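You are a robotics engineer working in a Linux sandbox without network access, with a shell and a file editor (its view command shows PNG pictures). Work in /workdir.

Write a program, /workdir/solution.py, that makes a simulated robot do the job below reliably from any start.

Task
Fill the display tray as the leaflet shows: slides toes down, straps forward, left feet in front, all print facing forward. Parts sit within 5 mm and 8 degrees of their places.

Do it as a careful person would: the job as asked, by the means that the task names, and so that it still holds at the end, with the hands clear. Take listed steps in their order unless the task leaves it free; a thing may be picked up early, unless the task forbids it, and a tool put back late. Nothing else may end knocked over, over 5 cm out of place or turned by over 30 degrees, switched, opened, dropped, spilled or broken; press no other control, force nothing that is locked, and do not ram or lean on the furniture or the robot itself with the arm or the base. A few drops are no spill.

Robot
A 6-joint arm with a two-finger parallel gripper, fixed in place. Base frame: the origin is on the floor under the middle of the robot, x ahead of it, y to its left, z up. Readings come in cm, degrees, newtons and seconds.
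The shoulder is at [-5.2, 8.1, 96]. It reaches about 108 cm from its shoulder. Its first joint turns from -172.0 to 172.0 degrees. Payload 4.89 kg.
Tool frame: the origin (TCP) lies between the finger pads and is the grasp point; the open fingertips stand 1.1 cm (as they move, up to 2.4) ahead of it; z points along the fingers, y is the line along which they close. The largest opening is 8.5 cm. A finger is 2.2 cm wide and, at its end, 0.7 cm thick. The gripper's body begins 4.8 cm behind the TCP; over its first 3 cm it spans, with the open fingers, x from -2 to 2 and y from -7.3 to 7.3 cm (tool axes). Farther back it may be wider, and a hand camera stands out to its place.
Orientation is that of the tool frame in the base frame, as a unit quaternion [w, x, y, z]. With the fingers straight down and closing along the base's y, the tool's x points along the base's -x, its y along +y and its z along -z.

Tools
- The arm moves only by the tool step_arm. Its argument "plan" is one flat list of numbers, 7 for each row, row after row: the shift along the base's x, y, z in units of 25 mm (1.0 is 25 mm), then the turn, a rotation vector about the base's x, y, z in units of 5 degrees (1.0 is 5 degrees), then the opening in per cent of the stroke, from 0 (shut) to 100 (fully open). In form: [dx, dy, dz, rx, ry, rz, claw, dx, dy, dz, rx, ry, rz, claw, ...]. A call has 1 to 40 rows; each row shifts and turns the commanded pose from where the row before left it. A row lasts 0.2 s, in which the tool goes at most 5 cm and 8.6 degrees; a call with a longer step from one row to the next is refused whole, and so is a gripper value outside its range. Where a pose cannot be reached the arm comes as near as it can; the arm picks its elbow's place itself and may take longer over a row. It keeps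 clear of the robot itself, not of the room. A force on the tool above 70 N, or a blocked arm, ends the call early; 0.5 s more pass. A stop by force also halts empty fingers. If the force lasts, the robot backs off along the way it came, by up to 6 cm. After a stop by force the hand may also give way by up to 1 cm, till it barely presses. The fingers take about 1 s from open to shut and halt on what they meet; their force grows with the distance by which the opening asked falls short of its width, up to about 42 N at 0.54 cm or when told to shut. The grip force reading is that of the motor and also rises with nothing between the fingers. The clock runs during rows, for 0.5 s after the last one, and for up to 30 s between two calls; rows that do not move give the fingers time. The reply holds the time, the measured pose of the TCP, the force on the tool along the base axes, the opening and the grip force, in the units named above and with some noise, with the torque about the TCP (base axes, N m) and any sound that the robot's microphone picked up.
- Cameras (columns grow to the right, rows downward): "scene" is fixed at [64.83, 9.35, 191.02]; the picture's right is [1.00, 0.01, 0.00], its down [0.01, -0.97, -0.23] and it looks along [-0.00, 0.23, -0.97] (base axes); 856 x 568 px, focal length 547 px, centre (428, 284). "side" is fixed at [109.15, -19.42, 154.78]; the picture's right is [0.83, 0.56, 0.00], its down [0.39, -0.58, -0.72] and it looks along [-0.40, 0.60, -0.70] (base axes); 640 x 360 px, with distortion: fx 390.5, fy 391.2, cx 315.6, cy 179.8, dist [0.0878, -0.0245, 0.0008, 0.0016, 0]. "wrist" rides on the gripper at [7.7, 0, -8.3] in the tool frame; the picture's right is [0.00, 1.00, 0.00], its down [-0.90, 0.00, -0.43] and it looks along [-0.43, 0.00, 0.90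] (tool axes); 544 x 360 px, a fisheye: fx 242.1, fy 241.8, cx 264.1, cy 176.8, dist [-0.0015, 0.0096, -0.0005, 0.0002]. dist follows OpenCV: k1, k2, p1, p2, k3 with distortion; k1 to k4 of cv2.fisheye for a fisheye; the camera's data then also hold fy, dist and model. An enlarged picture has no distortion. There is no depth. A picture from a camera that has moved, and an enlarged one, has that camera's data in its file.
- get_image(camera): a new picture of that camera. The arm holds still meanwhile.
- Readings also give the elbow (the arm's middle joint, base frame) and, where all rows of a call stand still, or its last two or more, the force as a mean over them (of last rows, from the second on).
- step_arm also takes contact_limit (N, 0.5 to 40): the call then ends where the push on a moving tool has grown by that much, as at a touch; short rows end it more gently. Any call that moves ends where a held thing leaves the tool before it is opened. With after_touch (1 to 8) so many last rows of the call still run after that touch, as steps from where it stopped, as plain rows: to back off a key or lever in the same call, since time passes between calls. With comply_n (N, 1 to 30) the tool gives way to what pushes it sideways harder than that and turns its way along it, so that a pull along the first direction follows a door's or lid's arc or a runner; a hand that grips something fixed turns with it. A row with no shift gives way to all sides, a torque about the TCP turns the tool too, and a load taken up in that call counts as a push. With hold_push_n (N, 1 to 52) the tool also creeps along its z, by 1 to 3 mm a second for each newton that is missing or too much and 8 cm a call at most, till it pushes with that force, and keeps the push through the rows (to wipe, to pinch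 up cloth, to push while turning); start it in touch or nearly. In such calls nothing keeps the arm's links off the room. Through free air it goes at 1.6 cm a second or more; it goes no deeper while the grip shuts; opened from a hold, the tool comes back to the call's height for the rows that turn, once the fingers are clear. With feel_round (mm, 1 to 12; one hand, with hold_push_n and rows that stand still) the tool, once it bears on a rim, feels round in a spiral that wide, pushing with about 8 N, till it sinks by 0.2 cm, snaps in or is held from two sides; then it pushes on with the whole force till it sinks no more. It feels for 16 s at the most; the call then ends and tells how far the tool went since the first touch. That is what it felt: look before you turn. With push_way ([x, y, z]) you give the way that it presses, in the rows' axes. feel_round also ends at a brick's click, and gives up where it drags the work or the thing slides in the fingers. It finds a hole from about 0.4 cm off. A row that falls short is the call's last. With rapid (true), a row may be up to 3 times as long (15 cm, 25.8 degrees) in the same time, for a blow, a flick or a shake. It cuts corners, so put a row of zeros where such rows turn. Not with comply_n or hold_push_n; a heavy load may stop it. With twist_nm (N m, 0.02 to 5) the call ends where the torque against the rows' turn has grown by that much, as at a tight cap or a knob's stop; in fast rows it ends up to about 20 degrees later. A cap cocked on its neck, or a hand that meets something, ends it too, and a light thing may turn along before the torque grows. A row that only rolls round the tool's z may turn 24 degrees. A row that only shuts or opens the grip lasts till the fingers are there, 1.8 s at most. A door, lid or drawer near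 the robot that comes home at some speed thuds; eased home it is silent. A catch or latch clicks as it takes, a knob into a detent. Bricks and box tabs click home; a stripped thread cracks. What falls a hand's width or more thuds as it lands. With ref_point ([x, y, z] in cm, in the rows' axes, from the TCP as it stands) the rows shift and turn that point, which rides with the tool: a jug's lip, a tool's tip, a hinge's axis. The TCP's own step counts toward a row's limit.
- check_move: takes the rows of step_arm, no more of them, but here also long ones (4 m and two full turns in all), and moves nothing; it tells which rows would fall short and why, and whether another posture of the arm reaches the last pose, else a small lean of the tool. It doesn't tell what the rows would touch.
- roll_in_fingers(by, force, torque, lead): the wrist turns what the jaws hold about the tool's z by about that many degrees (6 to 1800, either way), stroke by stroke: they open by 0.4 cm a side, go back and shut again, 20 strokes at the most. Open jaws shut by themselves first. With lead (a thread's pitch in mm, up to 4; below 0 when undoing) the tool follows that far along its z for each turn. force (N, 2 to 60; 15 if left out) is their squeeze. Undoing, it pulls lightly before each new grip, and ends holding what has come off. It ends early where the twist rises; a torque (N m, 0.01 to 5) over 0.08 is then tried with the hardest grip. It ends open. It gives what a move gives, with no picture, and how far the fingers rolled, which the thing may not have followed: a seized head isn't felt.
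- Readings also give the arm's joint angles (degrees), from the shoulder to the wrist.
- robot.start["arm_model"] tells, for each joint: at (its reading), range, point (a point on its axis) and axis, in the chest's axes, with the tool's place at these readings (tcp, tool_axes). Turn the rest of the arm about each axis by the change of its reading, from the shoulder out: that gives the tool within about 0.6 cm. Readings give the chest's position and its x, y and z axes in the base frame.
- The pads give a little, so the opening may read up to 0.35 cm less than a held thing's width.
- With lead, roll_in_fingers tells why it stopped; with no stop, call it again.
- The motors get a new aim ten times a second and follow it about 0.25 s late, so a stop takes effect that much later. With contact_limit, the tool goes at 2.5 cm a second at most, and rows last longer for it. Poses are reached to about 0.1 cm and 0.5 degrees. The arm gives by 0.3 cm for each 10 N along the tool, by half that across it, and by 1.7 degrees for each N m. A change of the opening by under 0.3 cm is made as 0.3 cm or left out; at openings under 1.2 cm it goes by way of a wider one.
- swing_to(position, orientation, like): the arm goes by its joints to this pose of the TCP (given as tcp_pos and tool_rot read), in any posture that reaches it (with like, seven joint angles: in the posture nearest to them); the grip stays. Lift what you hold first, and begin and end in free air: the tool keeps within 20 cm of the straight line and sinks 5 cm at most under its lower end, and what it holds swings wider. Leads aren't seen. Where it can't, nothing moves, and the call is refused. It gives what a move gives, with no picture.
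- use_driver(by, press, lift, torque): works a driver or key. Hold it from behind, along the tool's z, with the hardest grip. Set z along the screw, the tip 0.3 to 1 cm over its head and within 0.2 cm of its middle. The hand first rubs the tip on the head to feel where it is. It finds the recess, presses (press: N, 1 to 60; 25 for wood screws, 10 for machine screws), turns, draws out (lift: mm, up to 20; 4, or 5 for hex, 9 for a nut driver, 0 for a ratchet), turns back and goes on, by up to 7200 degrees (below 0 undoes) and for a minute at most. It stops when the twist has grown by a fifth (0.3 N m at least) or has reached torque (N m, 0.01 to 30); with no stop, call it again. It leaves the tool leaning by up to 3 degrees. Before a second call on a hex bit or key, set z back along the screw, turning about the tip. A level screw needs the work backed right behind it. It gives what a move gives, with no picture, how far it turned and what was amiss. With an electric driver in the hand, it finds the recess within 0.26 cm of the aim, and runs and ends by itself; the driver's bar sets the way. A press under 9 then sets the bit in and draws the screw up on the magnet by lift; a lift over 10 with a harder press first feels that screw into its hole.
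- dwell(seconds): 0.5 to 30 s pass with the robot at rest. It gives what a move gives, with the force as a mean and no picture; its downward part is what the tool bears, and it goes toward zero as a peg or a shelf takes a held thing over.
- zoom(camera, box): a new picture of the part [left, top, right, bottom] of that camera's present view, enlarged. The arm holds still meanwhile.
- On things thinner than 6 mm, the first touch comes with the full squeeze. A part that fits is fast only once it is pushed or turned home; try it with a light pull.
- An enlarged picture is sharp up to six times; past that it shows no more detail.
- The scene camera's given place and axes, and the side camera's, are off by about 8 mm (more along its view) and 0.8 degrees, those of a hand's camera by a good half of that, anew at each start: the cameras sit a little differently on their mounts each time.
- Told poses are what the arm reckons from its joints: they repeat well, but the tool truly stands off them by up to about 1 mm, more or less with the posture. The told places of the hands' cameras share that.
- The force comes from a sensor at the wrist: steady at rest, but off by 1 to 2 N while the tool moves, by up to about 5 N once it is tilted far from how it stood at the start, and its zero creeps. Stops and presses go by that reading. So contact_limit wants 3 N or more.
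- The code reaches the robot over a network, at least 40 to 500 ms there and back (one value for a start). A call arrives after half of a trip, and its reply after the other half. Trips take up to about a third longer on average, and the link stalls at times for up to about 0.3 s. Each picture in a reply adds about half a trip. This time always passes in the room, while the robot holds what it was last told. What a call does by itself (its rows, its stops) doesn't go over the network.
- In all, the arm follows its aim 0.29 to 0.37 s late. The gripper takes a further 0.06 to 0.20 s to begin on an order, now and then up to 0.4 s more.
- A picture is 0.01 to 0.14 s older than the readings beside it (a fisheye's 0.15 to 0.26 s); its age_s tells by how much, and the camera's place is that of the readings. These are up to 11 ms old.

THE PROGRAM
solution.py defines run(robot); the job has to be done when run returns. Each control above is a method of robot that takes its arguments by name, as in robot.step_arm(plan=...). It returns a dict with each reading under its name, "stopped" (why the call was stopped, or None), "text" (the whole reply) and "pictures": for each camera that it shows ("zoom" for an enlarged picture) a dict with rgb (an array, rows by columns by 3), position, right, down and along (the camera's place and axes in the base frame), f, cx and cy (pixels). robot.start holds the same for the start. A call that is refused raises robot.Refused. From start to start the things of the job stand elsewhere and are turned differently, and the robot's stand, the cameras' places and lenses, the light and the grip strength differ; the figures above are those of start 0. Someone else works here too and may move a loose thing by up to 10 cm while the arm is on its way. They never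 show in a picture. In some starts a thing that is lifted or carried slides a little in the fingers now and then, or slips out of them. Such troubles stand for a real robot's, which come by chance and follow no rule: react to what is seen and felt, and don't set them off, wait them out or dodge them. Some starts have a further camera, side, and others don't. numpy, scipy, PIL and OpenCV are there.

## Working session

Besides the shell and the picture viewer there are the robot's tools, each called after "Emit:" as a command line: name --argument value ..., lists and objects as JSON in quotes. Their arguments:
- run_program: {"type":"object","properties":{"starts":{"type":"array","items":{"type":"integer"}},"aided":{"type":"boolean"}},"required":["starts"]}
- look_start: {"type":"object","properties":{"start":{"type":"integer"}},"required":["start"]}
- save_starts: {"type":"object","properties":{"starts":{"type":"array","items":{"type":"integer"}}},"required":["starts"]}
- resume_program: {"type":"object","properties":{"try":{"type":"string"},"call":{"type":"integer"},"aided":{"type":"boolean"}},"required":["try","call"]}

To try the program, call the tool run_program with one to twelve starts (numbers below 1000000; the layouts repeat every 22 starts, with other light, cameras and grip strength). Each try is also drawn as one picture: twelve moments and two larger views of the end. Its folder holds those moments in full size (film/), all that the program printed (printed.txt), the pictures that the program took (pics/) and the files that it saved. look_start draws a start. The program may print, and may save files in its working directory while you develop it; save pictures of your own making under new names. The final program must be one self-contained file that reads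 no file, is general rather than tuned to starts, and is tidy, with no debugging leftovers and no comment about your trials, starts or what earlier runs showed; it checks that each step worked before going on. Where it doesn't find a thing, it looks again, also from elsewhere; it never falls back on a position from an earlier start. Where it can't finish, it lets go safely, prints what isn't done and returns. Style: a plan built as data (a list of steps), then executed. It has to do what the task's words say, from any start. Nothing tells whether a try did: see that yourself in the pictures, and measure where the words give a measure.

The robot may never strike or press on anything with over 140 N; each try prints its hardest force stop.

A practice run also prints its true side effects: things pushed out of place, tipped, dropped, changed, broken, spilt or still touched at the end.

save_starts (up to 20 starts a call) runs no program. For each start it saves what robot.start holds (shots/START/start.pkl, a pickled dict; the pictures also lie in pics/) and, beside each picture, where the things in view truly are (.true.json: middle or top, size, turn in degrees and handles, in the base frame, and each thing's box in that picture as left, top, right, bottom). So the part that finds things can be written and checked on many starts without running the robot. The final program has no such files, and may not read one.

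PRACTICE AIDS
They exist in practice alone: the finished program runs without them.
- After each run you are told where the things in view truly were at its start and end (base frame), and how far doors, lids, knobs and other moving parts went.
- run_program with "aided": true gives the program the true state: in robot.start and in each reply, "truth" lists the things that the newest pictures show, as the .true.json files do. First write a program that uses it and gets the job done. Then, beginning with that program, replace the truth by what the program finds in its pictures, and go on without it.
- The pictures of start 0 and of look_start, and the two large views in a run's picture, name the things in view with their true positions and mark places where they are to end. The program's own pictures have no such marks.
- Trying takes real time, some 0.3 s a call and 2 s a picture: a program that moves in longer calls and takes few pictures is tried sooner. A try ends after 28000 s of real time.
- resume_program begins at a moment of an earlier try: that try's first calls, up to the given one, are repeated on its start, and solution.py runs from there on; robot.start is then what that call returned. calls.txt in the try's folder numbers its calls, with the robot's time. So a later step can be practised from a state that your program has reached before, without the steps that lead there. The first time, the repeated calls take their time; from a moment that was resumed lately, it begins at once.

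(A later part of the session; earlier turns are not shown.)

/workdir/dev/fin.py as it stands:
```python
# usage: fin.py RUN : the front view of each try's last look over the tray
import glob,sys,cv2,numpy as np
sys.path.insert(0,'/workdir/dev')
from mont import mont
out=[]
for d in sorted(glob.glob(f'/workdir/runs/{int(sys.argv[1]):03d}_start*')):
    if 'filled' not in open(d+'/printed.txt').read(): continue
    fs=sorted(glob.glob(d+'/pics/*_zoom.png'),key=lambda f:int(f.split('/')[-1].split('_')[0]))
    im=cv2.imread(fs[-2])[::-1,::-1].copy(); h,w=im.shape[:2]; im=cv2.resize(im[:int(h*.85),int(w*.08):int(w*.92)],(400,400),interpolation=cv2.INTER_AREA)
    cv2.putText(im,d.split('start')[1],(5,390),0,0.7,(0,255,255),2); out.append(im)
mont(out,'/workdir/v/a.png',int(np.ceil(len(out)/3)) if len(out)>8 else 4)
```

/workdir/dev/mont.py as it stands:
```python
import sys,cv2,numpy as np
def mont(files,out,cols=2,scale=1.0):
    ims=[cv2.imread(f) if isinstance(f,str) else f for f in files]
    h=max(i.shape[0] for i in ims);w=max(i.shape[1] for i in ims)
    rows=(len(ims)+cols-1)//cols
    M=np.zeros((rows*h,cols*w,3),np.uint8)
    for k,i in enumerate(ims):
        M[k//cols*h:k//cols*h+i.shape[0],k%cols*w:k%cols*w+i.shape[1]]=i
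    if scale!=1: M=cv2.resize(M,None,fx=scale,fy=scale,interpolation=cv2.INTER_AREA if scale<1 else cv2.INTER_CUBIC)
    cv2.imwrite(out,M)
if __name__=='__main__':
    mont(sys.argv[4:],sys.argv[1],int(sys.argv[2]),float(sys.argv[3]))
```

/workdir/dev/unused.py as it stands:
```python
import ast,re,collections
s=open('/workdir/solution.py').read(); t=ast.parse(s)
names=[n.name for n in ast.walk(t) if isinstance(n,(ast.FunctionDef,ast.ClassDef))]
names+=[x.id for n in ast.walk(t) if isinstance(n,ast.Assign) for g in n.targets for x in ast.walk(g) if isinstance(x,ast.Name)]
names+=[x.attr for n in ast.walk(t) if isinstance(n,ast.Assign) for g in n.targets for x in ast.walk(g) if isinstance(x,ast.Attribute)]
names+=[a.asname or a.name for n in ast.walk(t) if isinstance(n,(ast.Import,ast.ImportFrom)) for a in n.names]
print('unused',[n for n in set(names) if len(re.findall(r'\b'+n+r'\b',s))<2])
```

Emit:
resume_program --try "073_start302" --call 685 --aided true

```text
start 302: the program ran to its end; ended at 1644 s after 45 calls; force stops 0; side effects: none; picture: runs/078_start302/film.png
truly, at the start (base frame, cm): display tray middle [54.8, 52.9, 79.6], turned -48.0 degrees; long divider middle [43.5, 44.4, 79.2], turned -49.0 degrees; short divider middle [72.1, 16.4, 79.2], turned 45.0 degrees; short divider middle [74.5, 13.9, 79.2], turned 45.0 degrees; short divider middle [77.0, 11.5, 79.2], turned 45.0 degrees; pink left-foot toddler slide middle [28.1, 55.9, 76.4], turned -44.0 degrees; pink right-foot toddler slide middle [80.1, 32.2, 76.4], turned 117.0 degrees; pink size clip middle [38.6, 38.5, 77.1], turned -46.0 degrees; green left-foot toddler slide middle [56.8, 26.2, 76.4], turned -45.0 degrees; green right-foot toddler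 slide middle [47.0, 84.2, 76.4], turned -14.0 degrees; green size clip middle [31.0, 46.5, 77.1], turned -46.0 degrees; orange left-foot toddler slide middle [16.2, 74.3, 76.4], turned 132.0 degrees; orange right-foot toddler slide middle [73.4, 43.4, 76.4], turned -39.0 degrees; orange size clip middle [42.4, 34.6, 77.1], turned -46.0 degrees; purple left-foot toddler slide middle [65.1, 19.6, 76.4], turned 135.0 degrees; purple right-foot toddler slide middle [23.8, 64.0, 76.4], turned -37.0 degrees
truly, at the end (base frame, cm): display tray middle [55.6, 53.2, 79.6], turned -48.0 degrees; long divider middle [55.4, 53.0, 79.1], turned -48.0 degrees; short divider middle [50.8, 58.0, 79.1], turned 41.0 degrees; short divider middle [55.3, 53.0, 79.1], turned 41.0 degrees; short divider middle [59.9, 47.9, 79.1], turned 44.0 degrees; pink left-foot toddler slide middle [46.6, 58.9, 81.9], turned 132.0 degrees; pink right-foot toddler slide middle [50.7, 62.6, 81.9], turned 132.0 degrees; pink size clip middle [44.4, 56.8, 83.0], turned -48.0 degrees; green left-foot toddler slide middle [51.2, 53.8, 81.9], turned 132.0 degrees; green right-foot toddler slide middle [55.4, 57.5, 81.9], turned 132.0 degrees; green size clip middle [48.9, 51.8, 83.0], turned -48.0 degrees; orange left-foot toddler slide middle [55.6, 48.9, 81.9], turned 132.0 degrees; orange right-foot toddler slide middle [59.7, 52.6, 81.9], turned 132.0 degrees; orange size clip middle [53.3, 46.9, 83.0], turned -48.0 degrees; purple left-foot toddler slide middle [60.2, 43.8, 81.9], turned 132.0 degrees; purple right-foot toddler slide middle [64.4, 47.4, 81.9], turned 132.0 degrees
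1.38 times; it has an f, cx and cy of its own
filled
[('pink left-fo', [-10.26, -2.87, 7.9], 90), ('pink right-f', [-10.26, 2.65, 7.9], 90), ('green left-f', [-3.39, -2.87, 7.9], 90), ('green right-', [-3.33, 2.73, 7.9], 90), ('orange left-', [3.2, -2.88, 7.9], 90), ('orange right', [3.19, 2.65, 7.9], 90), ('purple left-', [10.06, -2.87, 7.9], 90), ('purple right', [10.2, 2.66, 7.9], 90)]
```

```bash
cd /workdir; grep -v "  scan \|review.* True\|fit track\|fit fitted<measure" runs/078_start302/log.txt | cut -c1-200 | tail -42
```

```text
[16 1558s]   fit measure<judge [4, 5] [ 0.15  0.02 -0.13 -0.69  0.16  0.15] 0.73
[16 1558s]   fit measure<judge [4, 5] [ 0.16  0.08 -0.29 -0.    0.99 -0.  ] 0.61
[16 1558s]   fit measure<judge [4, 5] [-0.04  0.   -0.19 -0.   -0.02 -0.  ] 0.39
[16 1558s]   fit measure<judge [4, 5] [ 0.1   0.    0.11 -0.    0.09 -0.  ] 0.69
[16 1558s]   fit measure<judge [4, 5] [-0.02  0.   -0.18 -0.    0.09 -0.  ] 0.32
[16 1558s]   fit measure<judge [4, 5] [-0.01  0.    0.09  0.   -0.08 -0.  ] 0.52
[16 1558s]   fit measure<judge [4, 5] [ 0.01  0.   -0.26 -0.    0.26 -0.  ] 0.36
[16 1558s]   fit measure<judge [4, 5] [-0.1  -0.    0.1   0.    0.05 -0.  ] 0.65
[16 1558s]   fit measure<judge [4, 5] [ 0.03  0.   -0.23 -0.    0.03 -0.  ] 0.3
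[16 1558s]   fit measure<judge [4, 5] [-0.05 -0.    0.06  0.   -0.35  0.  ] 0.62
[16 1558s] STEP purple right slide
[22 1583s]   sits advance<_ipart purple right slide False err [ 0.32 -0.11 -0.08  1.57  0.82  9.82] true [9.76 2.36 7.9 ] (180, 87)
[24 1591s]   load approach<seize_seated -1.50 w 5.05
[24 1591s]    NEAR -0.51 orange right slide | purple right slide approach<seize_seated<mend<advance
[25 1594s]    NEAR -0.30 orange right slide | purple right slide go<seize_seated<mend<advance
[27 1598s]   lower seize_seated<mend left -0.06 off [-0.04 -0.05  0.08 -0.19 -0.19 -0.28] F [-0.41 -0.2   1.17] w 5.05
[28 1600s]   grip seize<seize_seated 0.0 -> 2.65
[31 1608s]    held purple right centre err [-0.36  0.25  0.04] tilt err -1
[31 1608s]   fit fitted<sight [10] [-0.03  0.2  -0.01  0.46 -0.2   1.86] 0.89
[36 1622s]    STOP row  touch [0.7, -0.1, 1.7] w 2.6
[36 1622s]   lower feed<put left 0.24 off [-0.15  0.01 -0.19  0.23 -0.18  0.36] F [ 0.08 -0.33  3.79] w 2.6
[37 1624s]   grip let_go<put 5.8 -> 5.85
[44 1643s]   sits advance<_ipart purple right slide True err [-0.2  -0.17 -0.08 -0.22  0.83  0.3 ] true [10.43  2.56  7.9 ] (181, 90)
[45 1643s] FINAL -0.1+0.2/90 -0.1+0.2/90 +0.0+0.2/90 +0.1+0.3/90 -0.2+0.2/90 -0.2+0.2/90 -0.1+0.2/90 -0.0+0.2/90
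[45 1643s] END cpu 10 rss 175
```

```bash
cd /workdir && grep -n "steepest, graze" src/e_parts.py && cat dev/mk.sh && ls old && cat dev/meas.py
```

```text
897:    steepest, graze, ends, tolerance = 75, 0.2, (0.3, 1.2), (0.45, 0.7, 0.45, 8, 8, 8)
cd /workdir; cat src/[a-z]_*.py > solution.py; [ -n "$1" ] && sed -i 's/except Exception as error/except Trouble as error/' solution.py; for f in "$@"; do cat dev/$f.py >> solution.py; done; python3 -c "import ast;ast.parse(open('solution.py').read())"
solution_v14.py
solution_v18.py
src_v1
src_v10
src_v11
src_v12
src_v13
src_v14
src_v15
src_v16
src_v17
src_v18
src_v2
src_v3
src_v4
src_v5
src_v6
src_v7
src_v8
src_v9
# rows: start; tray x y yaw; long; 3 short; then pink L,R,clip; green L,R,clip; orange L,R,clip; purple L,R   (x y yaw each)
import sys,numpy as np
C=[-10.2,-3.4,3.4,10.2]
want=[('long',0,-.33,0)]+[(f's{k}',x,-.35,90) for k,x in enumerate((-6.8,0,6.8))]
for c,x in zip('pgou',C): want+=[(c+'L',x,-3.11,180),(c+'R',x,2.46,180)]+([(c+'c',x,-6.1,0)] if c!='u' else [])
for line in sys.stdin:
    v=[float(a) for a in line.replace(',',' ').split()]
    if not v: continue
    P=np.array(v[1:]).reshape(-1,3); t=P[0]; a=np.radians(t[2]); R=np.array([[np.cos(a),np.sin(a)],[-np.sin(a),np.cos(a)]])
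    E=[(n,*(R@(p[:2]-t[:2])-(x,y)),(p[2]-t[2]-w+180)%360-180) for (n,x,y,w),p in zip(want,P[1:])]
    print(int(v[0]),' '.join(f'{n}{x:+.1f}{y:+.1f}' + (f'/{w:.0f}' if abs(w)>1.5 else '') for n,x,y,w in E),'| worst %s %.2f'%max(((n,np.hypot(x,y)) for n,x,y,w in E),key=lambda k:k[1]))
```

```bash
cd /workdir && sed -i '897s/(0.45, 0.7, 0.45, 8, 8, 8)/(0.45, 0.7, 0.6, 8, 8, 8)/' src/e_parts.py && sed -n 890,900p src/e_parts.py && cp -r src old/src_v19 && sh dev/mk.sh && cp solution.py old/solution_v19.py && python3 dev/unused.py; awk 'length>120' src/*.py | head; wc -l solution.py; grep -n "open(\|pickle\|truth" solution.py | head
```

```text
    """The header leans either way in its slot, so the star's long leg first pushes it to the back."""

    usual = Hold(face_grip(0, -1.4), 2.4, 0.7)
    mendings, mend = [usual], Part.mend
    places = [(shift(z=STAR_MIDDLE) @ turn(Y, angle), 2 * STAR_RADIUS) for angle in (0, 45, -45)]
    places += [(shift(z=-1.7), 2), (shift(z=STAR_MIDDLE) @ turn(Z, 90), 0.3), (shift(z=0.55) @ turn(Y, 90), 7.1)]
    stages = ([(3.4, -0.7), (2.15, -0.7), (2.15, 0.45), (1.0, 0.45), (-0.7, 0.15)],)
    steepest, graze, ends, tolerance = 75, 0.2, (0.3, 1.2), (0.45, 0.7, 0.6, 8, 8, 8)

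    def __init__(self, cell, name, rail):
        super().__init__(cell, name, "red", shift(STAR_X, SLOT_Y, SLOT_FLOOR + HEADER_HEIGHT), rail)
unused ['run']
2336 solution.py
```

Emit:
run_program --starts '[310,311,312,313,314,315,316,317,318,319]'

```text
start 310: the program ran to its end; ended at 1169 s after 513 calls; force stops 0; side effects: none; picture: runs/079_start310/film.png
truly, at the start (base frame, cm): display tray middle [46.4, 65.9, 79.6], turned -41.0 degrees; long divider middle [37.2, 57.6, 79.2], turned -46.0 degrees; short divider middle [76.1, 38.2, 79.2], turned 52.0 degrees; short divider middle [78.9, 36.0, 79.2], turned 52.0 degrees; short divider middle [81.7, 33.9, 79.2], turned 52.0 degrees; pink left-foot toddler slide middle [22.2, 71.9, 76.4], turned -50.0 degrees; pink right-foot toddler slide middle [74.3, 49.3, 76.4], turned 127.0 degrees; pink size clip middle [31.6, 53.2, 77.1], turned -50.0 degrees; green left-foot toddler slide middle [51.4, 44.0, 76.4], turned -45.0 degrees; green right-foot toddler slide middle [32.2, 88.7, 76.4], turned -68.0 degrees; green size clip middle [24.6, 61.6, 77.1], turned -50.0 degrees; orange left-foot toddler slide middle [19.0, 96.3, 76.4], turned 113.0 degrees; orange right-foot toddler slide middle [64.5, 56.7, 76.4], turned -42.0 degrees; orange size clip middle [35.2, 49.0, 77.1], turned -50.0 degrees; purple left-foot toddler slide middle [60.9, 36.8, 76.4], turned 128.0 degrees; purple right-foot toddler slide middle [16.3, 78.3, 76.4], turned -45.0 degrees
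truly, at the end (base frame, cm): display tray middle [46.9, 66.5, 79.6], turned -41.0 degrees; long divider middle [46.7, 66.3, 79.1], turned -41.0 degrees; short divider middle [41.5, 70.7, 79.1], turned 49.0 degrees; short divider middle [46.6, 66.3, 79.1], turned 50.0 degrees; short divider middle [51.8, 61.9, 79.1], turned 49.0 degrees; pink left-foot toddler slide middle [37.4, 70.9, 81.9], turned 139.0 degrees; pink right-foot toddler slide middle [40.9, 75.1, 81.8], turned 139.0 degrees; pink size clip middle [35.3, 68.7, 83.0], turned -41.0 degrees; green left-foot toddler slide middle [42.6, 66.4, 81.9], turned 140.0 degrees; green right-foot toddler slide middle [46.1, 70.7, 81.9], turned 139.0 degrees; green size clip middle [40.4, 64.2, 83.0], turned -41.0 degrees; orange left-foot toddler slide middle [47.4, 62.1, 81.8], turned 139.0 degrees; orange right-foot toddler slide middle [51.2, 66.3, 81.9], turned 139.0 degrees; orange size clip middle [45.6, 59.8, 83.0], turned -41.0 degrees; purple left-foot toddler slide middle [52.8, 57.6, 81.9], turned 139.0 degrees; purple right-foot toddler slide middle [56.3, 61.9, 81.9], turned 139.0 degrees
The tray is filled.

start 311: the program ran to its end; ended at 1206 s after 535 calls; force stops 0; side effects: none; picture: runs/079_start311/film.png
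truly, at the start (base frame, cm): display tray middle [54.1, 61.0, 79.6], turned -47.0 degrees; long divider middle [45.0, 48.5, 79.2], turned -49.0 degrees; short divider middle [74.8, 23.1, 79.2], turned 26.0 degrees; short divider middle [76.4, 19.9, 79.2], turned 26.0 degrees; short divider middle [77.9, 16.8, 79.2], turned 26.0 degrees; pink left-foot toddler slide middle [30.9, 66.0, 76.4], turned -46.0 degrees; pink right-foot toddler slide middle [81.0, 38.6, 76.4], turned 127.0 degrees; pink size clip middle [38.4, 45.3, 77.1], turned -48.0 degrees; green left-foot toddler slide middle [59.3, 36.4, 76.4], turned -49.0 degrees; green right-foot toddler slide middle [44.1, 89.2, 76.4], turned -42.0 degrees; green size clip middle [31.1, 53.5, 77.1], turned -48.0 degrees; orange left-foot toddler slide middle [23.6, 86.8, 76.4], turned 160.0 degrees; orange right-foot toddler slide middle [72.6, 48.6, 76.4], turned -54.0 degrees; orange size clip middle [42.1, 41.1, 77.1], turned -48.0 degrees; purple left-foot toddler slide middle [65.1, 26.7, 76.4], turned 124.0 degrees; purple right-foot toddler slide middle [27.8, 75.3, 76.4], turned -39.0 degrees
truly, at the end (base frame, cm): display tray middle [54.7, 61.6, 79.6], turned -46.0 degrees; long divider middle [54.5, 61.4, 79.1], turned -46.0 degrees; short divider middle [49.8, 66.4, 79.1], turned 43.0 degrees; short divider middle [54.5, 61.4, 79.1], turned 43.0 degrees; short divider middle [59.2, 56.5, 79.1], turned 43.0 degrees; pink left-foot toddler slide middle [45.7, 67.0, 81.9], turned 134.0 degrees; pink right-foot toddler slide middle [49.6, 70.9, 81.9], turned 134.0 degrees; pink size clip middle [43.5, 64.9, 83.0], turned -46.0 degrees; green left-foot toddler slide middle [50.3, 62.1, 81.9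], turned 134.0 degrees; green right-foot toddler slide middle [54.4, 65.9, 81.9], turned 134.0 degrees; green size clip middle [48.1, 60.0, 83.0], turned -46.0 degrees; orange left-foot toddler slide middle [54.8, 57.3, 81.9], turned 133.0 degrees; orange right-foot toddler slide middle [58.9, 61.1, 81.9], turned 134.0 degrees; orange size clip middle [52.8, 55.1, 83.0], turned -46.0 degrees; purple left-foot toddler slide middle [59.5, 52.5, 81.9], turned 134.0 degrees; purple right-foot toddler slide middle [63.7, 56.0, 81.9], turned 133.0 degrees
The tray is filled.

start 312: the program ran to its end; ended at 1511 s after 622 calls; force stops 0; side effects: none; picture: runs/079_start312/film.png
truly, at the start (base frame, cm): display tray middle [46.2, 66.6, 79.6], turned -45.0 degrees; long divider middle [40.4, 58.8, 79.2], turned -45.0 degrees; short divider middle [73.5, 39.1, 79.2], turned 25.0 degrees; short divider middle [74.9, 35.9, 79.2], turned 25.0 degrees; short divider middle [76.4, 32.7, 79.2], turned 25.0 degrees; pink left-foot toddler slide middle [25.1, 72.9, 76.4], turned -39.0 degrees; pink right-foot toddler slide middle [69.6, 48.5, 76.4], turned 126.0 degrees; pink size clip middle [34.6, 54.3, 77.1], turned -43.0 degrees; green left-foot toddler slide middle [49.6, 41.3, 76.4], turned -46.0 degrees; green right-foot toddler slide middle [33.0, 93.3, 76.4], turned -49.0 degrees; green size clip middle [26.5, 61.7, 77.1], turned -43.0 degrees; orange left-foot toddler slide middle [17.3, 95.4, 76.4], turned 131.0 degrees; orange right-foot toddler slide middle [63.1, 55.9, 76.4], turned -48.0 degrees; orange size clip middle [38.6, 50.5, 77.1], turned -43.0 degrees; purple left-foot toddler slide middle [56.2, 35.8, 76.4], turned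 142.0 degrees; purple right-foot toddler slide middle [18.1, 79.3, 76.4], turned -53.0 degrees
truly, at the end (base frame, cm): display tray middle [46.6, 66.8, 79.6], turned -45.0 degrees; long divider middle [46.4, 66.6, 79.1], turned -45.0 degrees; short divider middle [41.6, 71.4, 79.1], turned 45.0 degrees; short divider middle [46.4, 66.6, 79.1], turned 45.0 degrees; short divider middle [51.2, 61.8, 79.1], turned 45.0 degrees; pink left-foot toddler slide middle [37.4, 71.9, 81.8], turned 135.0 degrees; pink right-foot toddler slide middle [41.4, 75.8, 81.9], turned 135.0 degrees; pink size clip middle [35.2, 69.8, 83.0], turned -45.0 degrees; green left-foot toddler slide middle [42.2, 67.2, 81.9], turned 135.0 degrees; green right-foot toddler slide middle [46.2, 70.8, 81.8], turned 135.0 degrees; green size clip middle [40.0, 65.1, 83.0], turned -45.0 degrees; orange left-foot toddler slide middle [47.1, 62.3, 81.9], turned 135.0 degrees; orange right-foot toddler slide middle [50.9, 66.3, 81.9], turned 135.0 degrees; orange size clip middle [44.8, 60.2, 83.0], turned -45.0 degrees; purple left-foot toddler slide middle [51.3, 57.5, 81.9], turned 132.0 degrees; purple right-foot toddler slide middle [55.7, 61.4, 81.9], turned 134.0 degrees
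The tray is filled.

start 313: the program ran to its end; ended at 1302 s after 551 calls; force stops 0; side effects: none; picture: runs/079_start313/film.png
truly, at the start (base frame, cm): display tray middle [47.8, 54.5, 79.6], turned -47.0 degrees; long divider middle [39.9, 46.5, 79.2], turned -51.0 degrees; short divider middle [74.1, 25.0, 79.2], turned 18.0 degrees; short divider middle [75.2, 21.7, 79.2], turned 18.0 degrees; short divider middle [76.3, 18.4, 79.2], turned 18.0 degrees; pink left-foot toddler slide middle [26.1, 60.7, 76.4], turned -44.0 degrees; pink right-foot toddler slide middle [73.4, 37.7, 76.4], turned 134.0 degrees; pink size clip middle [35.5, 41.6, 77.1], turned -44.0 degrees; green left-foot toddler slide middle [54.4, 31.8, 76.4], turned -49.0 degrees; green right-foot toddler slide middle [38.7, 80.9, 76.4], turned -36.0 degrees; green size clip middle [27.6, 49.3, 77.1], turned -44.0 degrees; orange left-foot toddler slide middle [17.6, 78.5, 76.4], turned 138.0 degrees; orange right-foot toddler slide middle [65.9, 44.0, 76.4], turned -48.0 degrees; orange size clip middle [39.4, 37.8, 77.1], turned -44.0 degrees; purple left-foot toddler slide middle [60.8, 25.1, 76.4], turned 140.0 degrees; purple right-foot toddler slide middle [18.6, 64.5, 76.4], turned -47.0 degrees
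truly, at the end (base frame, cm): display tray middle [48.5, 55.5, 79.6], turned -46.0 degrees; long divider middle [48.3, 55.3, 79.1], turned -46.0 degrees; short divider middle [43.6, 60.3, 79.1], turned 44.0 degrees; short divider middle [48.3, 55.3, 79.1], turned 44.0 degrees; short divider middle [53.0, 50.4, 79.1], turned 43.0 degrees; pink left-foot toddler slide middle [39.6, 60.8, 81.9], turned 134.0 degrees; pink right-foot toddler slide middle [43.5, 64.7, 81.9], turned 134.0 degrees; pink size clip middle [37.3, 58.7, 83.0], turned -46.0 degrees; green left-foot toddler slide middle [44.3, 55.9, 81.9], turned 134.0 degrees; green right-foot toddler slide middle [48.2, 59.7, 81.9], turned 134.0 degrees; green size clip middle [41.9, 53.8, 83.0], turned -46.0 degrees; orange left-foot toddler slide middle [49.0, 50.9, 81.9], turned 134.0 degrees; orange right-foot toddler slide middle [52.9, 54.8, 81.9], turned 134.0 degrees; orange size clip middle [46.6, 49.0, 83.0], turned -46.0 degrees; purple left-foot toddler slide middle [53.5, 46.1, 81.9], turned 133.0 degrees; purple right-foot toddler slide middle [57.5, 50.0, 81.9], turned 134.0 degrees
The tray is filled.

start 314: the program ran to its end; ended at 1512 s after 589 calls; force stops 0; side effects: none; picture: runs/079_start314/film.png
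truly, at the start (base frame, cm): display tray middle [57.3, 70.8, 79.6], turned -51.0 degrees; long divider middle [46.6, 60.2, 79.2], turned -49.0 degrees; short divider middle [75.1, 33.6, 79.2], turned 24.0 degrees; short divider middle [76.5, 30.4, 79.2], turned 24.0 degrees; short divider middle [77.9, 27.2, 79.2], turned 24.0 degrees; pink left-foot toddler slide middle [34.2, 74.6, 76.4], turned -45.0 degrees; pink right-foot toddler slide middle [82.7, 49.9, 76.4], turned 130.0 degrees; pink size clip middle [43.0, 53.6, 77.1], turned -45.0 degrees; green left-foot toddler slide middle [61.5, 45.9, 76.4], turned -49.0 degrees; green right-foot toddler slide middle [42.5, 93.8, 76.4], turned -62.0 degrees; green size clip middle [35.3, 61.4, 77.1], turned -45.0 degrees; orange left-foot toddler slide middle [20.9, 90.1, 76.4], turned 118.0 degrees; orange right-foot toddler slide middle [75.5, 57.4, 76.4], turned -26.0 degrees; orange size clip middle [46.9, 49.7, 77.1], turned -45.0 degrees; purple left-foot toddler slide middle [66.3, 38.7, 76.4], turned 137.0 degrees; purple right-foot toddler slide middle [27.3, 80.9, 76.4], turned -45.0 degrees
truly, at the end (base frame, cm): display tray middle [54.0, 66.1, 79.6], turned -51.0 degrees; long divider middle [53.8, 65.9, 79.1], turned -51.0 degrees; short divider middle [49.6, 71.2, 79.1], turned 38.0 degrees; short divider middle [53.8, 65.9, 79.1], turned 38.0 degrees; short divider middle [58.1, 60.5, 79.1], turned 38.0 degrees; pink left-foot toddler slide middle [45.5, 72.2, 81.9], turned 129.0 degrees; pink right-foot toddler slide middle [49.8, 75.7, 81.9], turned 129.0 degrees; pink size clip middle [43.0, 70.3, 83.0], turned -51.0 degrees; green left-foot toddler slide middle [49.7, 66.9, 81.9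], turned 128.0 degrees; green right-foot toddler slide middle [53.9, 70.5, 81.9], turned 129.0 degrees; green size clip middle [47.3, 65.0, 83.0], turned -51.0 degrees; orange left-foot toddler slide middle [53.9, 61.7, 81.9], turned 129.0 degrees; orange right-foot toddler slide middle [58.2, 65.1, 81.9], turned 129.0 degrees; orange size clip middle [51.5, 59.8, 83.0], turned -51.0 degrees; purple left-foot toddler slide middle [58.0, 56.2, 81.9], turned 128.0 degrees; purple right-foot toddler slide middle [62.3, 59.6, 81.9], turned 128.0 degrees
The tray is filled.

start 315: the program ran to its end; ended at 1410 s after 588 calls; force stops 0; side effects: none; picture: runs/079_start315/film.png
truly, at the start (base frame, cm): display tray middle [64.5, 63.9, 79.6], turned -48.0 degrees; long divider middle [55.8, 55.0, 79.2], turned -56.0 degrees; short divider middle [83.1, 27.5, 79.2], turned 44.0 degrees; short divider middle [85.5, 25.0, 79.2], turned 44.0 degrees; short divider middle [88.0, 22.5, 79.2], turned 44.0 degrees; pink left-foot toddler slide middle [38.2, 65.7, 76.4], turned -44.0 degrees; pink right-foot toddler slide middle [90.7, 41.9, 76.4], turned 116.0 degrees; pink size clip middle [48.9, 50.0, 77.1], turned -48.0 degrees; green left-foot toddler slide middle [67.7, 40.0, 76.4], turned -47.0 degrees; green right-foot toddler slide middle [54.1, 90.6, 76.4], turned -22.0 degrees; green size clip middle [41.6, 58.2, 77.1], turned -48.0 degrees; orange left-foot toddler slide middle [37.9, 93.0, 76.4], turned 159.0 degrees; orange right-foot toddler slide middle [81.4, 50.9, 76.4], turned -47.0 degrees; orange size clip middle [52.6, 45.9, 77.1], turned -48.0 degrees; purple left-foot toddler slide middle [74.6, 30.2, 76.4], turned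 144.0 degrees; purple right-foot toddler slide middle [35.7, 75.8, 76.4], turned -44.0 degrees
truly, at the end (base frame, cm): display tray middle [60.4, 60.1, 79.6], turned -51.0 degrees; long divider middle [60.3, 59.9, 79.1], turned -51.0 degrees; short divider middle [56.0, 65.1, 79.1], turned 39.0 degrees; short divider middle [60.2, 59.8, 79.1], turned 38.0 degrees; short divider middle [64.5, 54.5, 79.1], turned 39.0 degrees; pink left-foot toddler slide middle [51.9, 66.1, 81.9], turned 129.0 degrees; pink right-foot toddler slide middle [56.2, 69.5, 81.9], turned 129.0 degrees; pink size clip middle [49.4, 64.2, 83.0], turned -51.0 degrees; green left-foot toddler slide middle [56.1, 60.9, 81.9], turned 129.0 degrees; green right-foot toddler slide middle [60.2, 64.1, 81.9], turned 128.0 degrees; green size clip middle [53.7, 59.0, 83.0], turned -51.0 degrees; orange left-foot toddler slide middle [60.3, 55.7, 81.9], turned 129.0 degrees; orange right-foot toddler slide middle [64.7, 59.0, 81.9], turned 129.0 degrees; orange size clip middle [58.0, 53.7, 83.0], turned -51.0 degrees; purple left-foot toddler slide middle [64.6, 50.3, 81.9], turned 129.0 degrees; purple right-foot toddler slide middle [69.0, 53.8, 81.9], turned 129.0 degrees
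The tray is filled.

start 316: the program ran to its end; ended at 1245 s after 518 calls; force stops 0; side effects: none; picture: runs/079_start316/film.png
truly, at the start (base frame, cm): display tray middle [42.6, 63.0, 79.6], turned -56.0 degrees; long divider middle [34.6, 52.7, 79.2], turned -41.0 degrees; short divider middle [76.1, 39.2, 79.2], turned 25.0 degrees; short divider middle [77.6, 36.1, 79.2], turned 25.0 degrees; short divider middle [79.1, 32.9, 79.2], turned 25.0 degrees; pink left-foot toddler slide middle [18.2, 66.6, 76.4], turned -41.0 degrees; pink right-foot toddler slide middle [66.9, 44.5, 76.4], turned 141.0 degrees; pink size clip middle [28.7, 49.2, 77.1], turned -48.0 degrees; green left-foot toddler slide middle [48.0, 39.1, 76.4], turned -49.0 degrees; green right-foot toddler slide middle [35.1, 87.3, 76.4], turned -57.0 degrees; green size clip middle [21.4, 57.4, 77.1], turned -48.0 degrees; orange left-foot toddler slide middle [11.4, 91.1, 76.4], turned 146.0 degrees; orange right-foot toddler slide middle [62.6, 53.5, 76.4], turned -45.0 degrees; orange size clip middle [32.3, 45.1, 77.1], turned -48.0 degrees; purple left-foot toddler slide middle [55.1, 28.7, 76.4], turned 147.0 degrees; purple right-foot toddler slide middle [16.5, 78.0, 76.4], turned -48.0 degrees
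truly, at the end (base frame, cm): display tray middle [43.4, 63.6, 79.6], turned -56.0 degrees; long divider middle [43.1, 63.5, 79.1], turned -56.0 degrees; short divider middle [39.4, 69.1, 79.1], turned 34.0 degrees; short divider middle [43.1, 63.5, 79.1], turned 34.0 degrees; short divider middle [46.9, 57.8, 79.1], turned 34.0 degrees; pink left-foot toddler slide middle [35.4, 70.5, 81.9], turned 124.0 degrees; pink right-foot toddler slide middle [40.0, 73.4, 81.8], turned 124.0 degrees; pink size clip middle [32.9, 68.7, 83.0], turned -56.0 degrees; green left-foot toddler slide middle [39.2, 64.9, 81.9], turned 124.0 degrees; green right-foot toddler slide middle [43.7, 68.0, 81.8], turned 124.0 degrees; green size clip middle [36.7, 63.1, 83.0], turned -56.0 degrees; orange left-foot toddler slide middle [42.8, 59.3, 81.8], turned 124.0 degrees; orange right-foot toddler slide middle [47.4, 62.3, 81.9], turned 123.0 degrees; orange size clip middle [40.3, 57.6, 83.0], turned -56.0 degrees; purple left-foot toddler slide middle [46.7, 53.5, 81.9], turned 124.0 degrees; purple right-foot toddler slide middle [51.3, 56.7, 81.9], turned 124.0 degrees
The tray is filled.

start 317: the program ran to its end; ended at 1290 s after 536 calls; force stops 0; side effects: none; picture: runs/079_start317/film.png
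truly, at the start (base frame, cm): display tray middle [57.5, 55.3, 79.6], turned -40.0 degrees; long divider middle [46.5, 46.9, 79.2], turned -38.0 degrees; short divider middle [76.3, 18.9, 79.2], turned 17.0 degrees; short divider middle [77.4, 15.6, 79.2], turned 17.0 degrees; short divider middle [78.4, 12.2, 79.2], turned 17.0 degrees; pink left-foot toddler slide middle [33.0, 60.5, 76.4], turned -51.0 degrees; pink right-foot toddler slide middle [81.4, 36.9, 76.4], turned 126.0 degrees; pink size clip middle [41.7, 41.4, 77.1], turned -45.0 degrees; green left-foot toddler slide middle [61.7, 31.6, 76.4], turned -48.0 degrees; green right-foot toddler slide middle [52.3, 84.0, 76.4], turned -28.0 degrees; green size clip middle [33.9, 49.2, 77.1], turned -45.0 degrees; orange left-foot toddler slide middle [28.0, 85.6, 76.4], turned 148.0 degrees; orange right-foot toddler slide middle [74.3, 45.2, 76.4], turned -43.0 degrees; orange size clip middle [45.6, 37.5, 77.1], turned -45.0 degrees; purple left-foot toddler slide middle [67.9, 25.5, 76.4], turned 139.0 degrees; purple right-foot toddler slide middle [32.4, 72.6, 76.4], turned -41.0 degrees
truly, at the end (base frame, cm): display tray middle [57.7, 55.7, 79.6], turned -40.0 degrees; long divider middle [57.5, 55.4, 79.1], turned -40.0 degrees; short divider middle [52.3, 59.8, 79.1], turned 49.0 degrees; short divider middle [57.5, 55.4, 79.1], turned 50.0 degrees; short divider middle [62.7, 51.1, 79.1], turned 49.0 degrees; pink left-foot toddler slide middle [48.0, 60.0, 81.9], turned 141.0 degrees; pink right-foot toddler slide middle [51.6, 64.3, 81.9], turned 140.0 degrees; pink size clip middle [46.1, 57.7, 83.0], turned -40.0 degrees; green left-foot toddler slide middle [53.3, 55.6, 81.9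], turned 140.0 degrees; green right-foot toddler slide middle [56.9, 59.8, 81.9], turned 140.0 degrees; green size clip middle [51.3, 53.3, 83.0], turned -40.0 degrees; orange left-foot toddler slide middle [58.5, 51.2, 81.9], turned 140.0 degrees; orange right-foot toddler slide middle [62.0, 55.5, 81.9], turned 139.0 degrees; orange size clip middle [56.4, 49.0, 83.0], turned -40.0 degrees; purple left-foot toddler slide middle [63.6, 46.9, 81.9], turned 140.0 degrees; purple right-foot toddler slide middle [67.2, 51.0, 81.9], turned 139.0 degrees
The tray is filled.

start 318: the program ran to its end; ended at 1507 s after 559 calls; force stops 0; side effects: none; picture: runs/079_start318/film.png
truly, at the start (base frame, cm): display tray middle [47.4, 68.4, 79.6], turned -44.0 degrees; long divider middle [37.5, 58.6, 79.2], turned -42.0 degrees; short divider middle [72.7, 36.1, 79.2], turned 44.0 degrees; short divider middle [75.1, 33.5, 79.2], turned 44.0 degrees; short divider middle [77.5, 31.0, 79.2], turned 44.0 degrees; pink left-foot toddler slide middle [22.7, 72.0, 76.4], turned -47.0 degrees; pink right-foot toddler slide middle [72.3, 48.8, 76.4], turned 152.0 degrees; pink size clip middle [32.5, 50.7, 77.1], turned -48.0 degrees; green left-foot toddler slide middle [50.9, 42.4, 76.4], turned -49.0 degrees; green right-foot toddler slide middle [34.5, 90.3, 76.4], turned -5.0 degrees; green size clip middle [25.1, 58.8, 77.1], turned -48.0 degrees; orange left-foot toddler slide middle [18.2, 94.0, 76.4], turned 132.0 degrees; orange right-foot toddler slide middle [63.9, 56.5, 76.4], turned -37.0 degrees; orange size clip middle [36.2, 46.6, 77.1], turned -48.0 degrees; purple left-foot toddler slide middle [60.6, 35.0, 76.4], turned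 131.0 degrees; purple right-foot toddler slide middle [17.2, 78.1, 76.4], turned -49.0 degrees
truly, at the end (base frame, cm): display tray middle [48.5, 69.7, 79.6], turned -46.0 degrees; long divider middle [48.3, 69.5, 79.1], turned -46.0 degrees; short divider middle [43.6, 74.4, 79.1], turned 44.0 degrees; short divider middle [48.3, 69.6, 79.1], turned 44.0 degrees; short divider middle [53.0, 64.6, 79.1], turned 44.0 degrees; pink left-foot toddler slide middle [39.6, 74.9, 81.9], turned 134.0 degrees; pink right-foot toddler slide middle [43.4, 78.9, 81.9], turned 134.0 degrees; pink size clip middle [37.3, 72.9, 83.0], turned -46.0 degrees; green left-foot toddler slide middle [44.0, 70.3, 81.9], turned 134.0 degrees; green right-foot toddler slide middle [48.3, 73.9, 81.9], turned 134.0 degrees; green size clip middle [42.0, 67.9, 83.0], turned -46.0 degrees; orange left-foot toddler slide middle [49.0, 65.0, 81.9], turned 134.0 degrees; orange right-foot toddler slide middle [52.8, 69.1, 81.9], turned 134.0 degrees; orange size clip middle [46.5, 63.2, 83.0], turned -46.0 degrees; purple left-foot toddler slide middle [53.4, 60.5, 81.9], turned 134.0 degrees; purple right-foot toddler slide middle [57.6, 64.0, 81.9], turned 134.0 degrees
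The tray is filled.

start 319: the program ran to its end; ended at 1279 s after 537 calls; force stops 0; side effects: none; picture: runs/079_start319/film.png
truly, at the start (base frame, cm): display tray middle [52.3, 56.8, 79.6], turned -46.0 degrees; long divider middle [44.5, 48.5, 79.2], turned -48.0 degrees; short divider middle [75.3, 24.8, 79.2], turned 70.0 degrees; short divider middle [78.6, 23.7, 79.2], turned 70.0 degrees; short divider middle [81.8, 22.5, 79.2], turned 70.0 degrees; pink left-foot toddler slide middle [31.3, 64.4, 76.4], turned -44.0 degrees; pink right-foot toddler slide middle [78.6, 40.5, 76.4], turned 134.0 degrees; pink size clip middle [37.7, 45.1, 77.1], turned -42.0 degrees; green left-foot toddler slide middle [56.3, 33.8, 76.4], turned -46.0 degrees; green right-foot toddler slide middle [42.5, 83.6, 76.4], turned -71.0 degrees; green size clip middle [29.4, 52.4, 77.1], turned -42.0 degrees; orange left-foot toddler slide middle [31.1, 92.1, 76.4], turned 145.0 degrees; orange right-foot toddler slide middle [71.9, 47.6, 76.4], turned -51.0 degrees; orange size clip middle [41.8, 41.4, 77.1], turned -42.0 degrees; purple left-foot toddler slide middle [62.9, 27.3, 76.4], turned 145.0 degrees; purple right-foot toddler slide middle [23.2, 70.2, 76.4], turned -50.0 degrees
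truly, at the end (base frame, cm): display tray middle [53.2, 57.8, 79.6], turned -46.0 degrees; long divider middle [52.9, 57.6, 79.1], turned -46.0 degrees; short divider middle [48.2, 62.5, 79.1], turned 44.0 degrees; short divider middle [52.9, 57.6, 79.1], turned 44.0 degrees; short divider middle [57.6, 52.7, 79.1], turned 44.0 degrees; pink left-foot toddler slide middle [44.1, 63.1, 81.9], turned 134.0 degrees; pink right-foot toddler slide middle [47.9, 67.1, 81.9], turned 134.0 degrees; pink size clip middle [41.9, 61.0, 83.0], turned -46.0 degrees; green left-foot toddler slide middle [48.8, 58.2, 81.9], turned 134.0 degrees; green right-foot toddler slide middle [52.7, 62.1, 81.9], turned 134.0 degrees; green size clip middle [46.6, 56.1, 83.0], turned -46.0 degrees; orange left-foot toddler slide middle [53.5, 53.3, 81.9], turned 134.0 degrees; orange right-foot toddler slide middle [57.5, 57.1, 81.9], turned 134.0 degrees; orange size clip middle [51.2, 51.3, 83.0], turned -46.0 degrees; purple left-foot toddler slide middle [58.1, 48.5, 81.9], turned 134.0 degrees; purple right-foot toddler slide middle [62.1, 52.1, 81.9], turned 134.0 degrees
The tray is filled.
```

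```bash
cd /workdir && python3 dev/meas.py <<'E'
310 46.9 66.5 -41 46.7 66.3 -41 41.5 70.7 49 46.6 66.3 50 51.8 61.9 49 37.4 70.9 139 40.9 75.1 139 35.3 68.7 -41 42.6 66.4 140 46.1 70.7 139 40.4 64.2 -41 47.4 62.1 139 51.2 66.3 139 45.6 59.8 -41 52.8 57.6 139 56.3 61.9 139
311 54.7 61.6 -46 54.5 61.4 -46 49.8 66.4 43 54.5 61.4 43 59.2 56.5 43 45.7 67.0 134 49.6 70.9 134 43.5 64.9 -46 50.3 62.1 134 54.4 65.9 134 48.1 60.0 -46 54.8 57.3 133 58.9 61.1 134 52.8 55.1 -46 59.5 52.5 134 63.7 56.0 133
312 46.6 66.8 -45 46.4 66.6 -45 41.6 71.4 45 46.4 66.6 45 51.2 61.8 45 37.4 71.9 135 41.4 75.8 135 35.2 69.8 -45 42.2 67.2 135 46.2 70.8 135 40.0 65.1 -45 47.1 62.3 135 50.9 66.3 135 44.8 60.2 -45 51.3 57.5 132 55.7 61.4 134
313 48.5 55.5 -46 48.3 55.3 -46 43.6 60.3 44 48.3 55.3 44 53.0 50.4 43 39.6 60.8 134 43.5 64.7 134 37.3 58.7 -46 44.3 55.9 134 48.2 59.7 134 41.9 53.8 -46 49.0 50.9 134 52.9 54.8 134 46.6 49.0 -46 53.5 46.1 133 57.5 50.0 134
314 54.0 66.1 -51 53.8 65.9 -51 49.6 71.2 38 53.8 65.9 38 58.1 60.5 38 45.5 72.2 129 49.8 75.7 129 43.0 70.3 -51 49.7 66.9 128 53.9 70.5 129 47.3 65.0 -51 53.9 61.7 129 58.2 65.1 129 51.5 59.8 -51 58.0 56.2 128 62.3 59.6 128
315 60.4 60.1 -51 60.3 59.9 -51 56.0 65.1 39 60.2 59.8 38 64.5 54.5 39 51.9 66.1 129 56.2 69.5 129 49.4 64.2 -51 56.1 60.9 129 60.2 64.1 128 53.7 59.0 -51 60.3 55.7 129 64.7 59.0 129 58.0 53.7 -51 64.6 50.3 129 69.0 53.8 129
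316 43.4 63.6 -56 43.1 63.5 -56 39.4 69.1 34 43.1 63.5 34 46.9 57.8 34 35.4 70.5 124 40.0 73.4 124 32.9 68.7 -56 39.2 64.9 124 43.7 68.0 124 36.7 63.1 -56 42.8 59.3 124 47.4 62.3 123 40.3 57.6 -56 46.7 53.5 124 51.3 56.7 124
317 57.7 55.7 -40 57.5 55.4 -40 52.3 59.8 49 57.5 55.4 50 62.7 51.1 49 48.0 60.0 141 51.6 64.3 140 46.1 57.7 -40 53.3 55.6 140 56.9 59.8 140 51.3 53.3 -40 58.5 51.2 140 62.0 55.5 139 56.4 49.0 -40 63.6 46.9 140 67.2 51.0 139
318 48.5 69.7 -46 48.3 69.5 -46 43.6 74.4 44 48.3 69.6 44 53.0 64.6 44 39.6 74.9 134 43.4 78.9 134 37.3 72.9 -46 44.0 70.3 134 48.3 73.9 134 42.0 67.9 -46 49.0 65.0 134 52.8 69.1 134 46.5 63.2 -46 53.4 60.5 134 57.6 64.0 134
319 53.2 57.8 -46 52.9 57.6 -46 48.2 62.5 44 52.9 57.6 44 57.6 52.7 44 44.1 63.1 134 47.9 67.1 134 41.9 61.0 -46 48.8 58.2 134 52.7 62.1 134 46.6 56.1 -46 53.5 53.3 134 57.5 57.1 134 51.2 51.3 -46 58.1 48.5 134 62.1 52.1 134
E
python3 dev/fin.py 079; for s in 310 311 312 313 314 315 316 317 318 319; do echo == $s; cat runs/079_start$s/printed.txt | head -20; done
```

```text
310 long-0.0+0.0 s0-0.0-0.0 s1-0.1+0.0 s2-0.1+0.1 pL+0.1+0.2 pR+0.0+0.1 pc+0.0+0.2 gL+0.2+0.2 gR+0.0+0.2 gc+0.0+0.1 oL-0.1+0.1 oR-0.0+0.2 oc+0.0+0.2 uL+0.1+0.3 uR-0.1+0.2 | worst gL 0.31
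311 long+0.0+0.0 s0-0.1+0.2 s1+0.0+0.1 s2-0.0+0.0 pL+0.1+0.4 pR-0.0+0.3 pc+0.0+0.3 gL-0.0+0.3 gR+0.1+0.3 gc-0.0+0.2 oL-0.2+0.2 oR-0.1+0.2 oc-0.0+0.2 uL-0.3+0.2 uR+0.1+0.1 | worst uL 0.40
312 long-0.0+0.0 s0+0.0+0.1 s1-0.0+0.1 s2-0.0+0.1 pL+0.1+0.2 pR+0.2+0.2 pc+0.0+0.2 gL+0.0+0.3 gR+0.3+0.1 gc-0.1+0.2 oL+0.1+0.3 oR-0.0+0.2 oc-0.0+0.2 uL-0.3-0.1/-3 uR+0.1+0.2 | worst uL 0.33
313 long+0.0+0.0 s0-0.1+0.2 s1+0.0+0.1 s2-0.0+0.0 pL+0.2+0.4 pR+0.1+0.3 pc+0.1+0.3 gL+0.2+0.4 gR+0.2+0.2 gc+0.0+0.2 oL+0.3+0.3 oR+0.2+0.2 oc-0.0+0.2 uL+0.0+0.2 uR+0.0+0.2 | worst pL 0.44
314 long+0.0+0.0 s0+0.1+0.1 s1+0.0+0.1 s2+0.1+0.0 pL+0.1+0.3 pR+0.1+0.3 pc+0.0+0.2 gL+0.1+0.3 gR-0.1+0.2 gc+0.0+0.2 oL-0.0+0.3 oR+0.0+0.2 oc-0.1+0.2 uL+0.0-0.0 uR+0.1-0.1 | worst pL 0.36
315 long+0.1+0.1 s0+0.1+0.1 s1+0.1+0.0 s2+0.1+0.0 pL+0.2+0.3 pR+0.3+0.2 pc+0.1+0.1 gL+0.1+0.3 gR+0.2-0.1 gc+0.0+0.2 oL-0.0+0.3 oR+0.2+0.2 oc+0.1+0.2 uL+0.1+0.2 uR+0.1+0.3 | worst pL 0.34
316 long-0.1+0.0 s0+0.0+0.1 s1-0.1+0.0 s2-0.0+0.0 pL+0.0+0.3 pR+0.2+0.2 pc+0.1+0.2 gL-0.0+0.4 gR-0.1+0.2 gc+0.1+0.3 oL-0.2+0.2 oR-0.1+0.1 oc-0.2+0.2 uL+0.0+0.2 uR-0.1+0.2 | worst gL 0.36
317 long+0.0-0.0 s0+0.0+0.0 s1+0.0-0.0 s2-0.0+0.0 pL+0.0+0.2 pR-0.0+0.2 pc+0.0+0.2 gL+0.1+0.2 gR+0.2+0.2 gc+0.0+0.1 oL+0.1+0.2 oR+0.0+0.2 oc-0.1+0.1 uL-0.0+0.2 uR+0.1+0.0 | worst gL 0.23
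318 long+0.0+0.0 s0+0.0+0.1 s1-0.1+0.1 s2-0.0+0.0 pL+0.3+0.3 pR+0.0+0.3 pc+0.1+0.3 gL-0.2+0.3 gR+0.2+0.3 gc+0.2+0.2 oL+0.3+0.2 oR+0.0+0.2 oc-0.1+0.1 uL-0.2+0.2 uR+0.2+0.1 | worst pL 0.42
319 long-0.1-0.0 s0-0.1+0.0 s1-0.1-0.0 s2-0.1-0.0 pL+0.1+0.2 pR-0.2+0.2 pc+0.0+0.2 gL+0.1+0.2 gR-0.0+0.2 gc+0.0+0.2 oL+0.0+0.2 oR+0.1+0.1 oc-0.1+0.1 uL-0.1+0.2 uR+0.1-0.0 | worst pL 0.25
== 310
The tray is filled.
== 311
The tray is filled.
== 312
The tray is filled.
== 313
The tray is filled.
== 314
The tray is filled.
== 315
The tray is filled.
== 316
The tray is filled.
== 317
The tray is filled.
== 318
The tray is filled.
== 319
The tray is filled.
```

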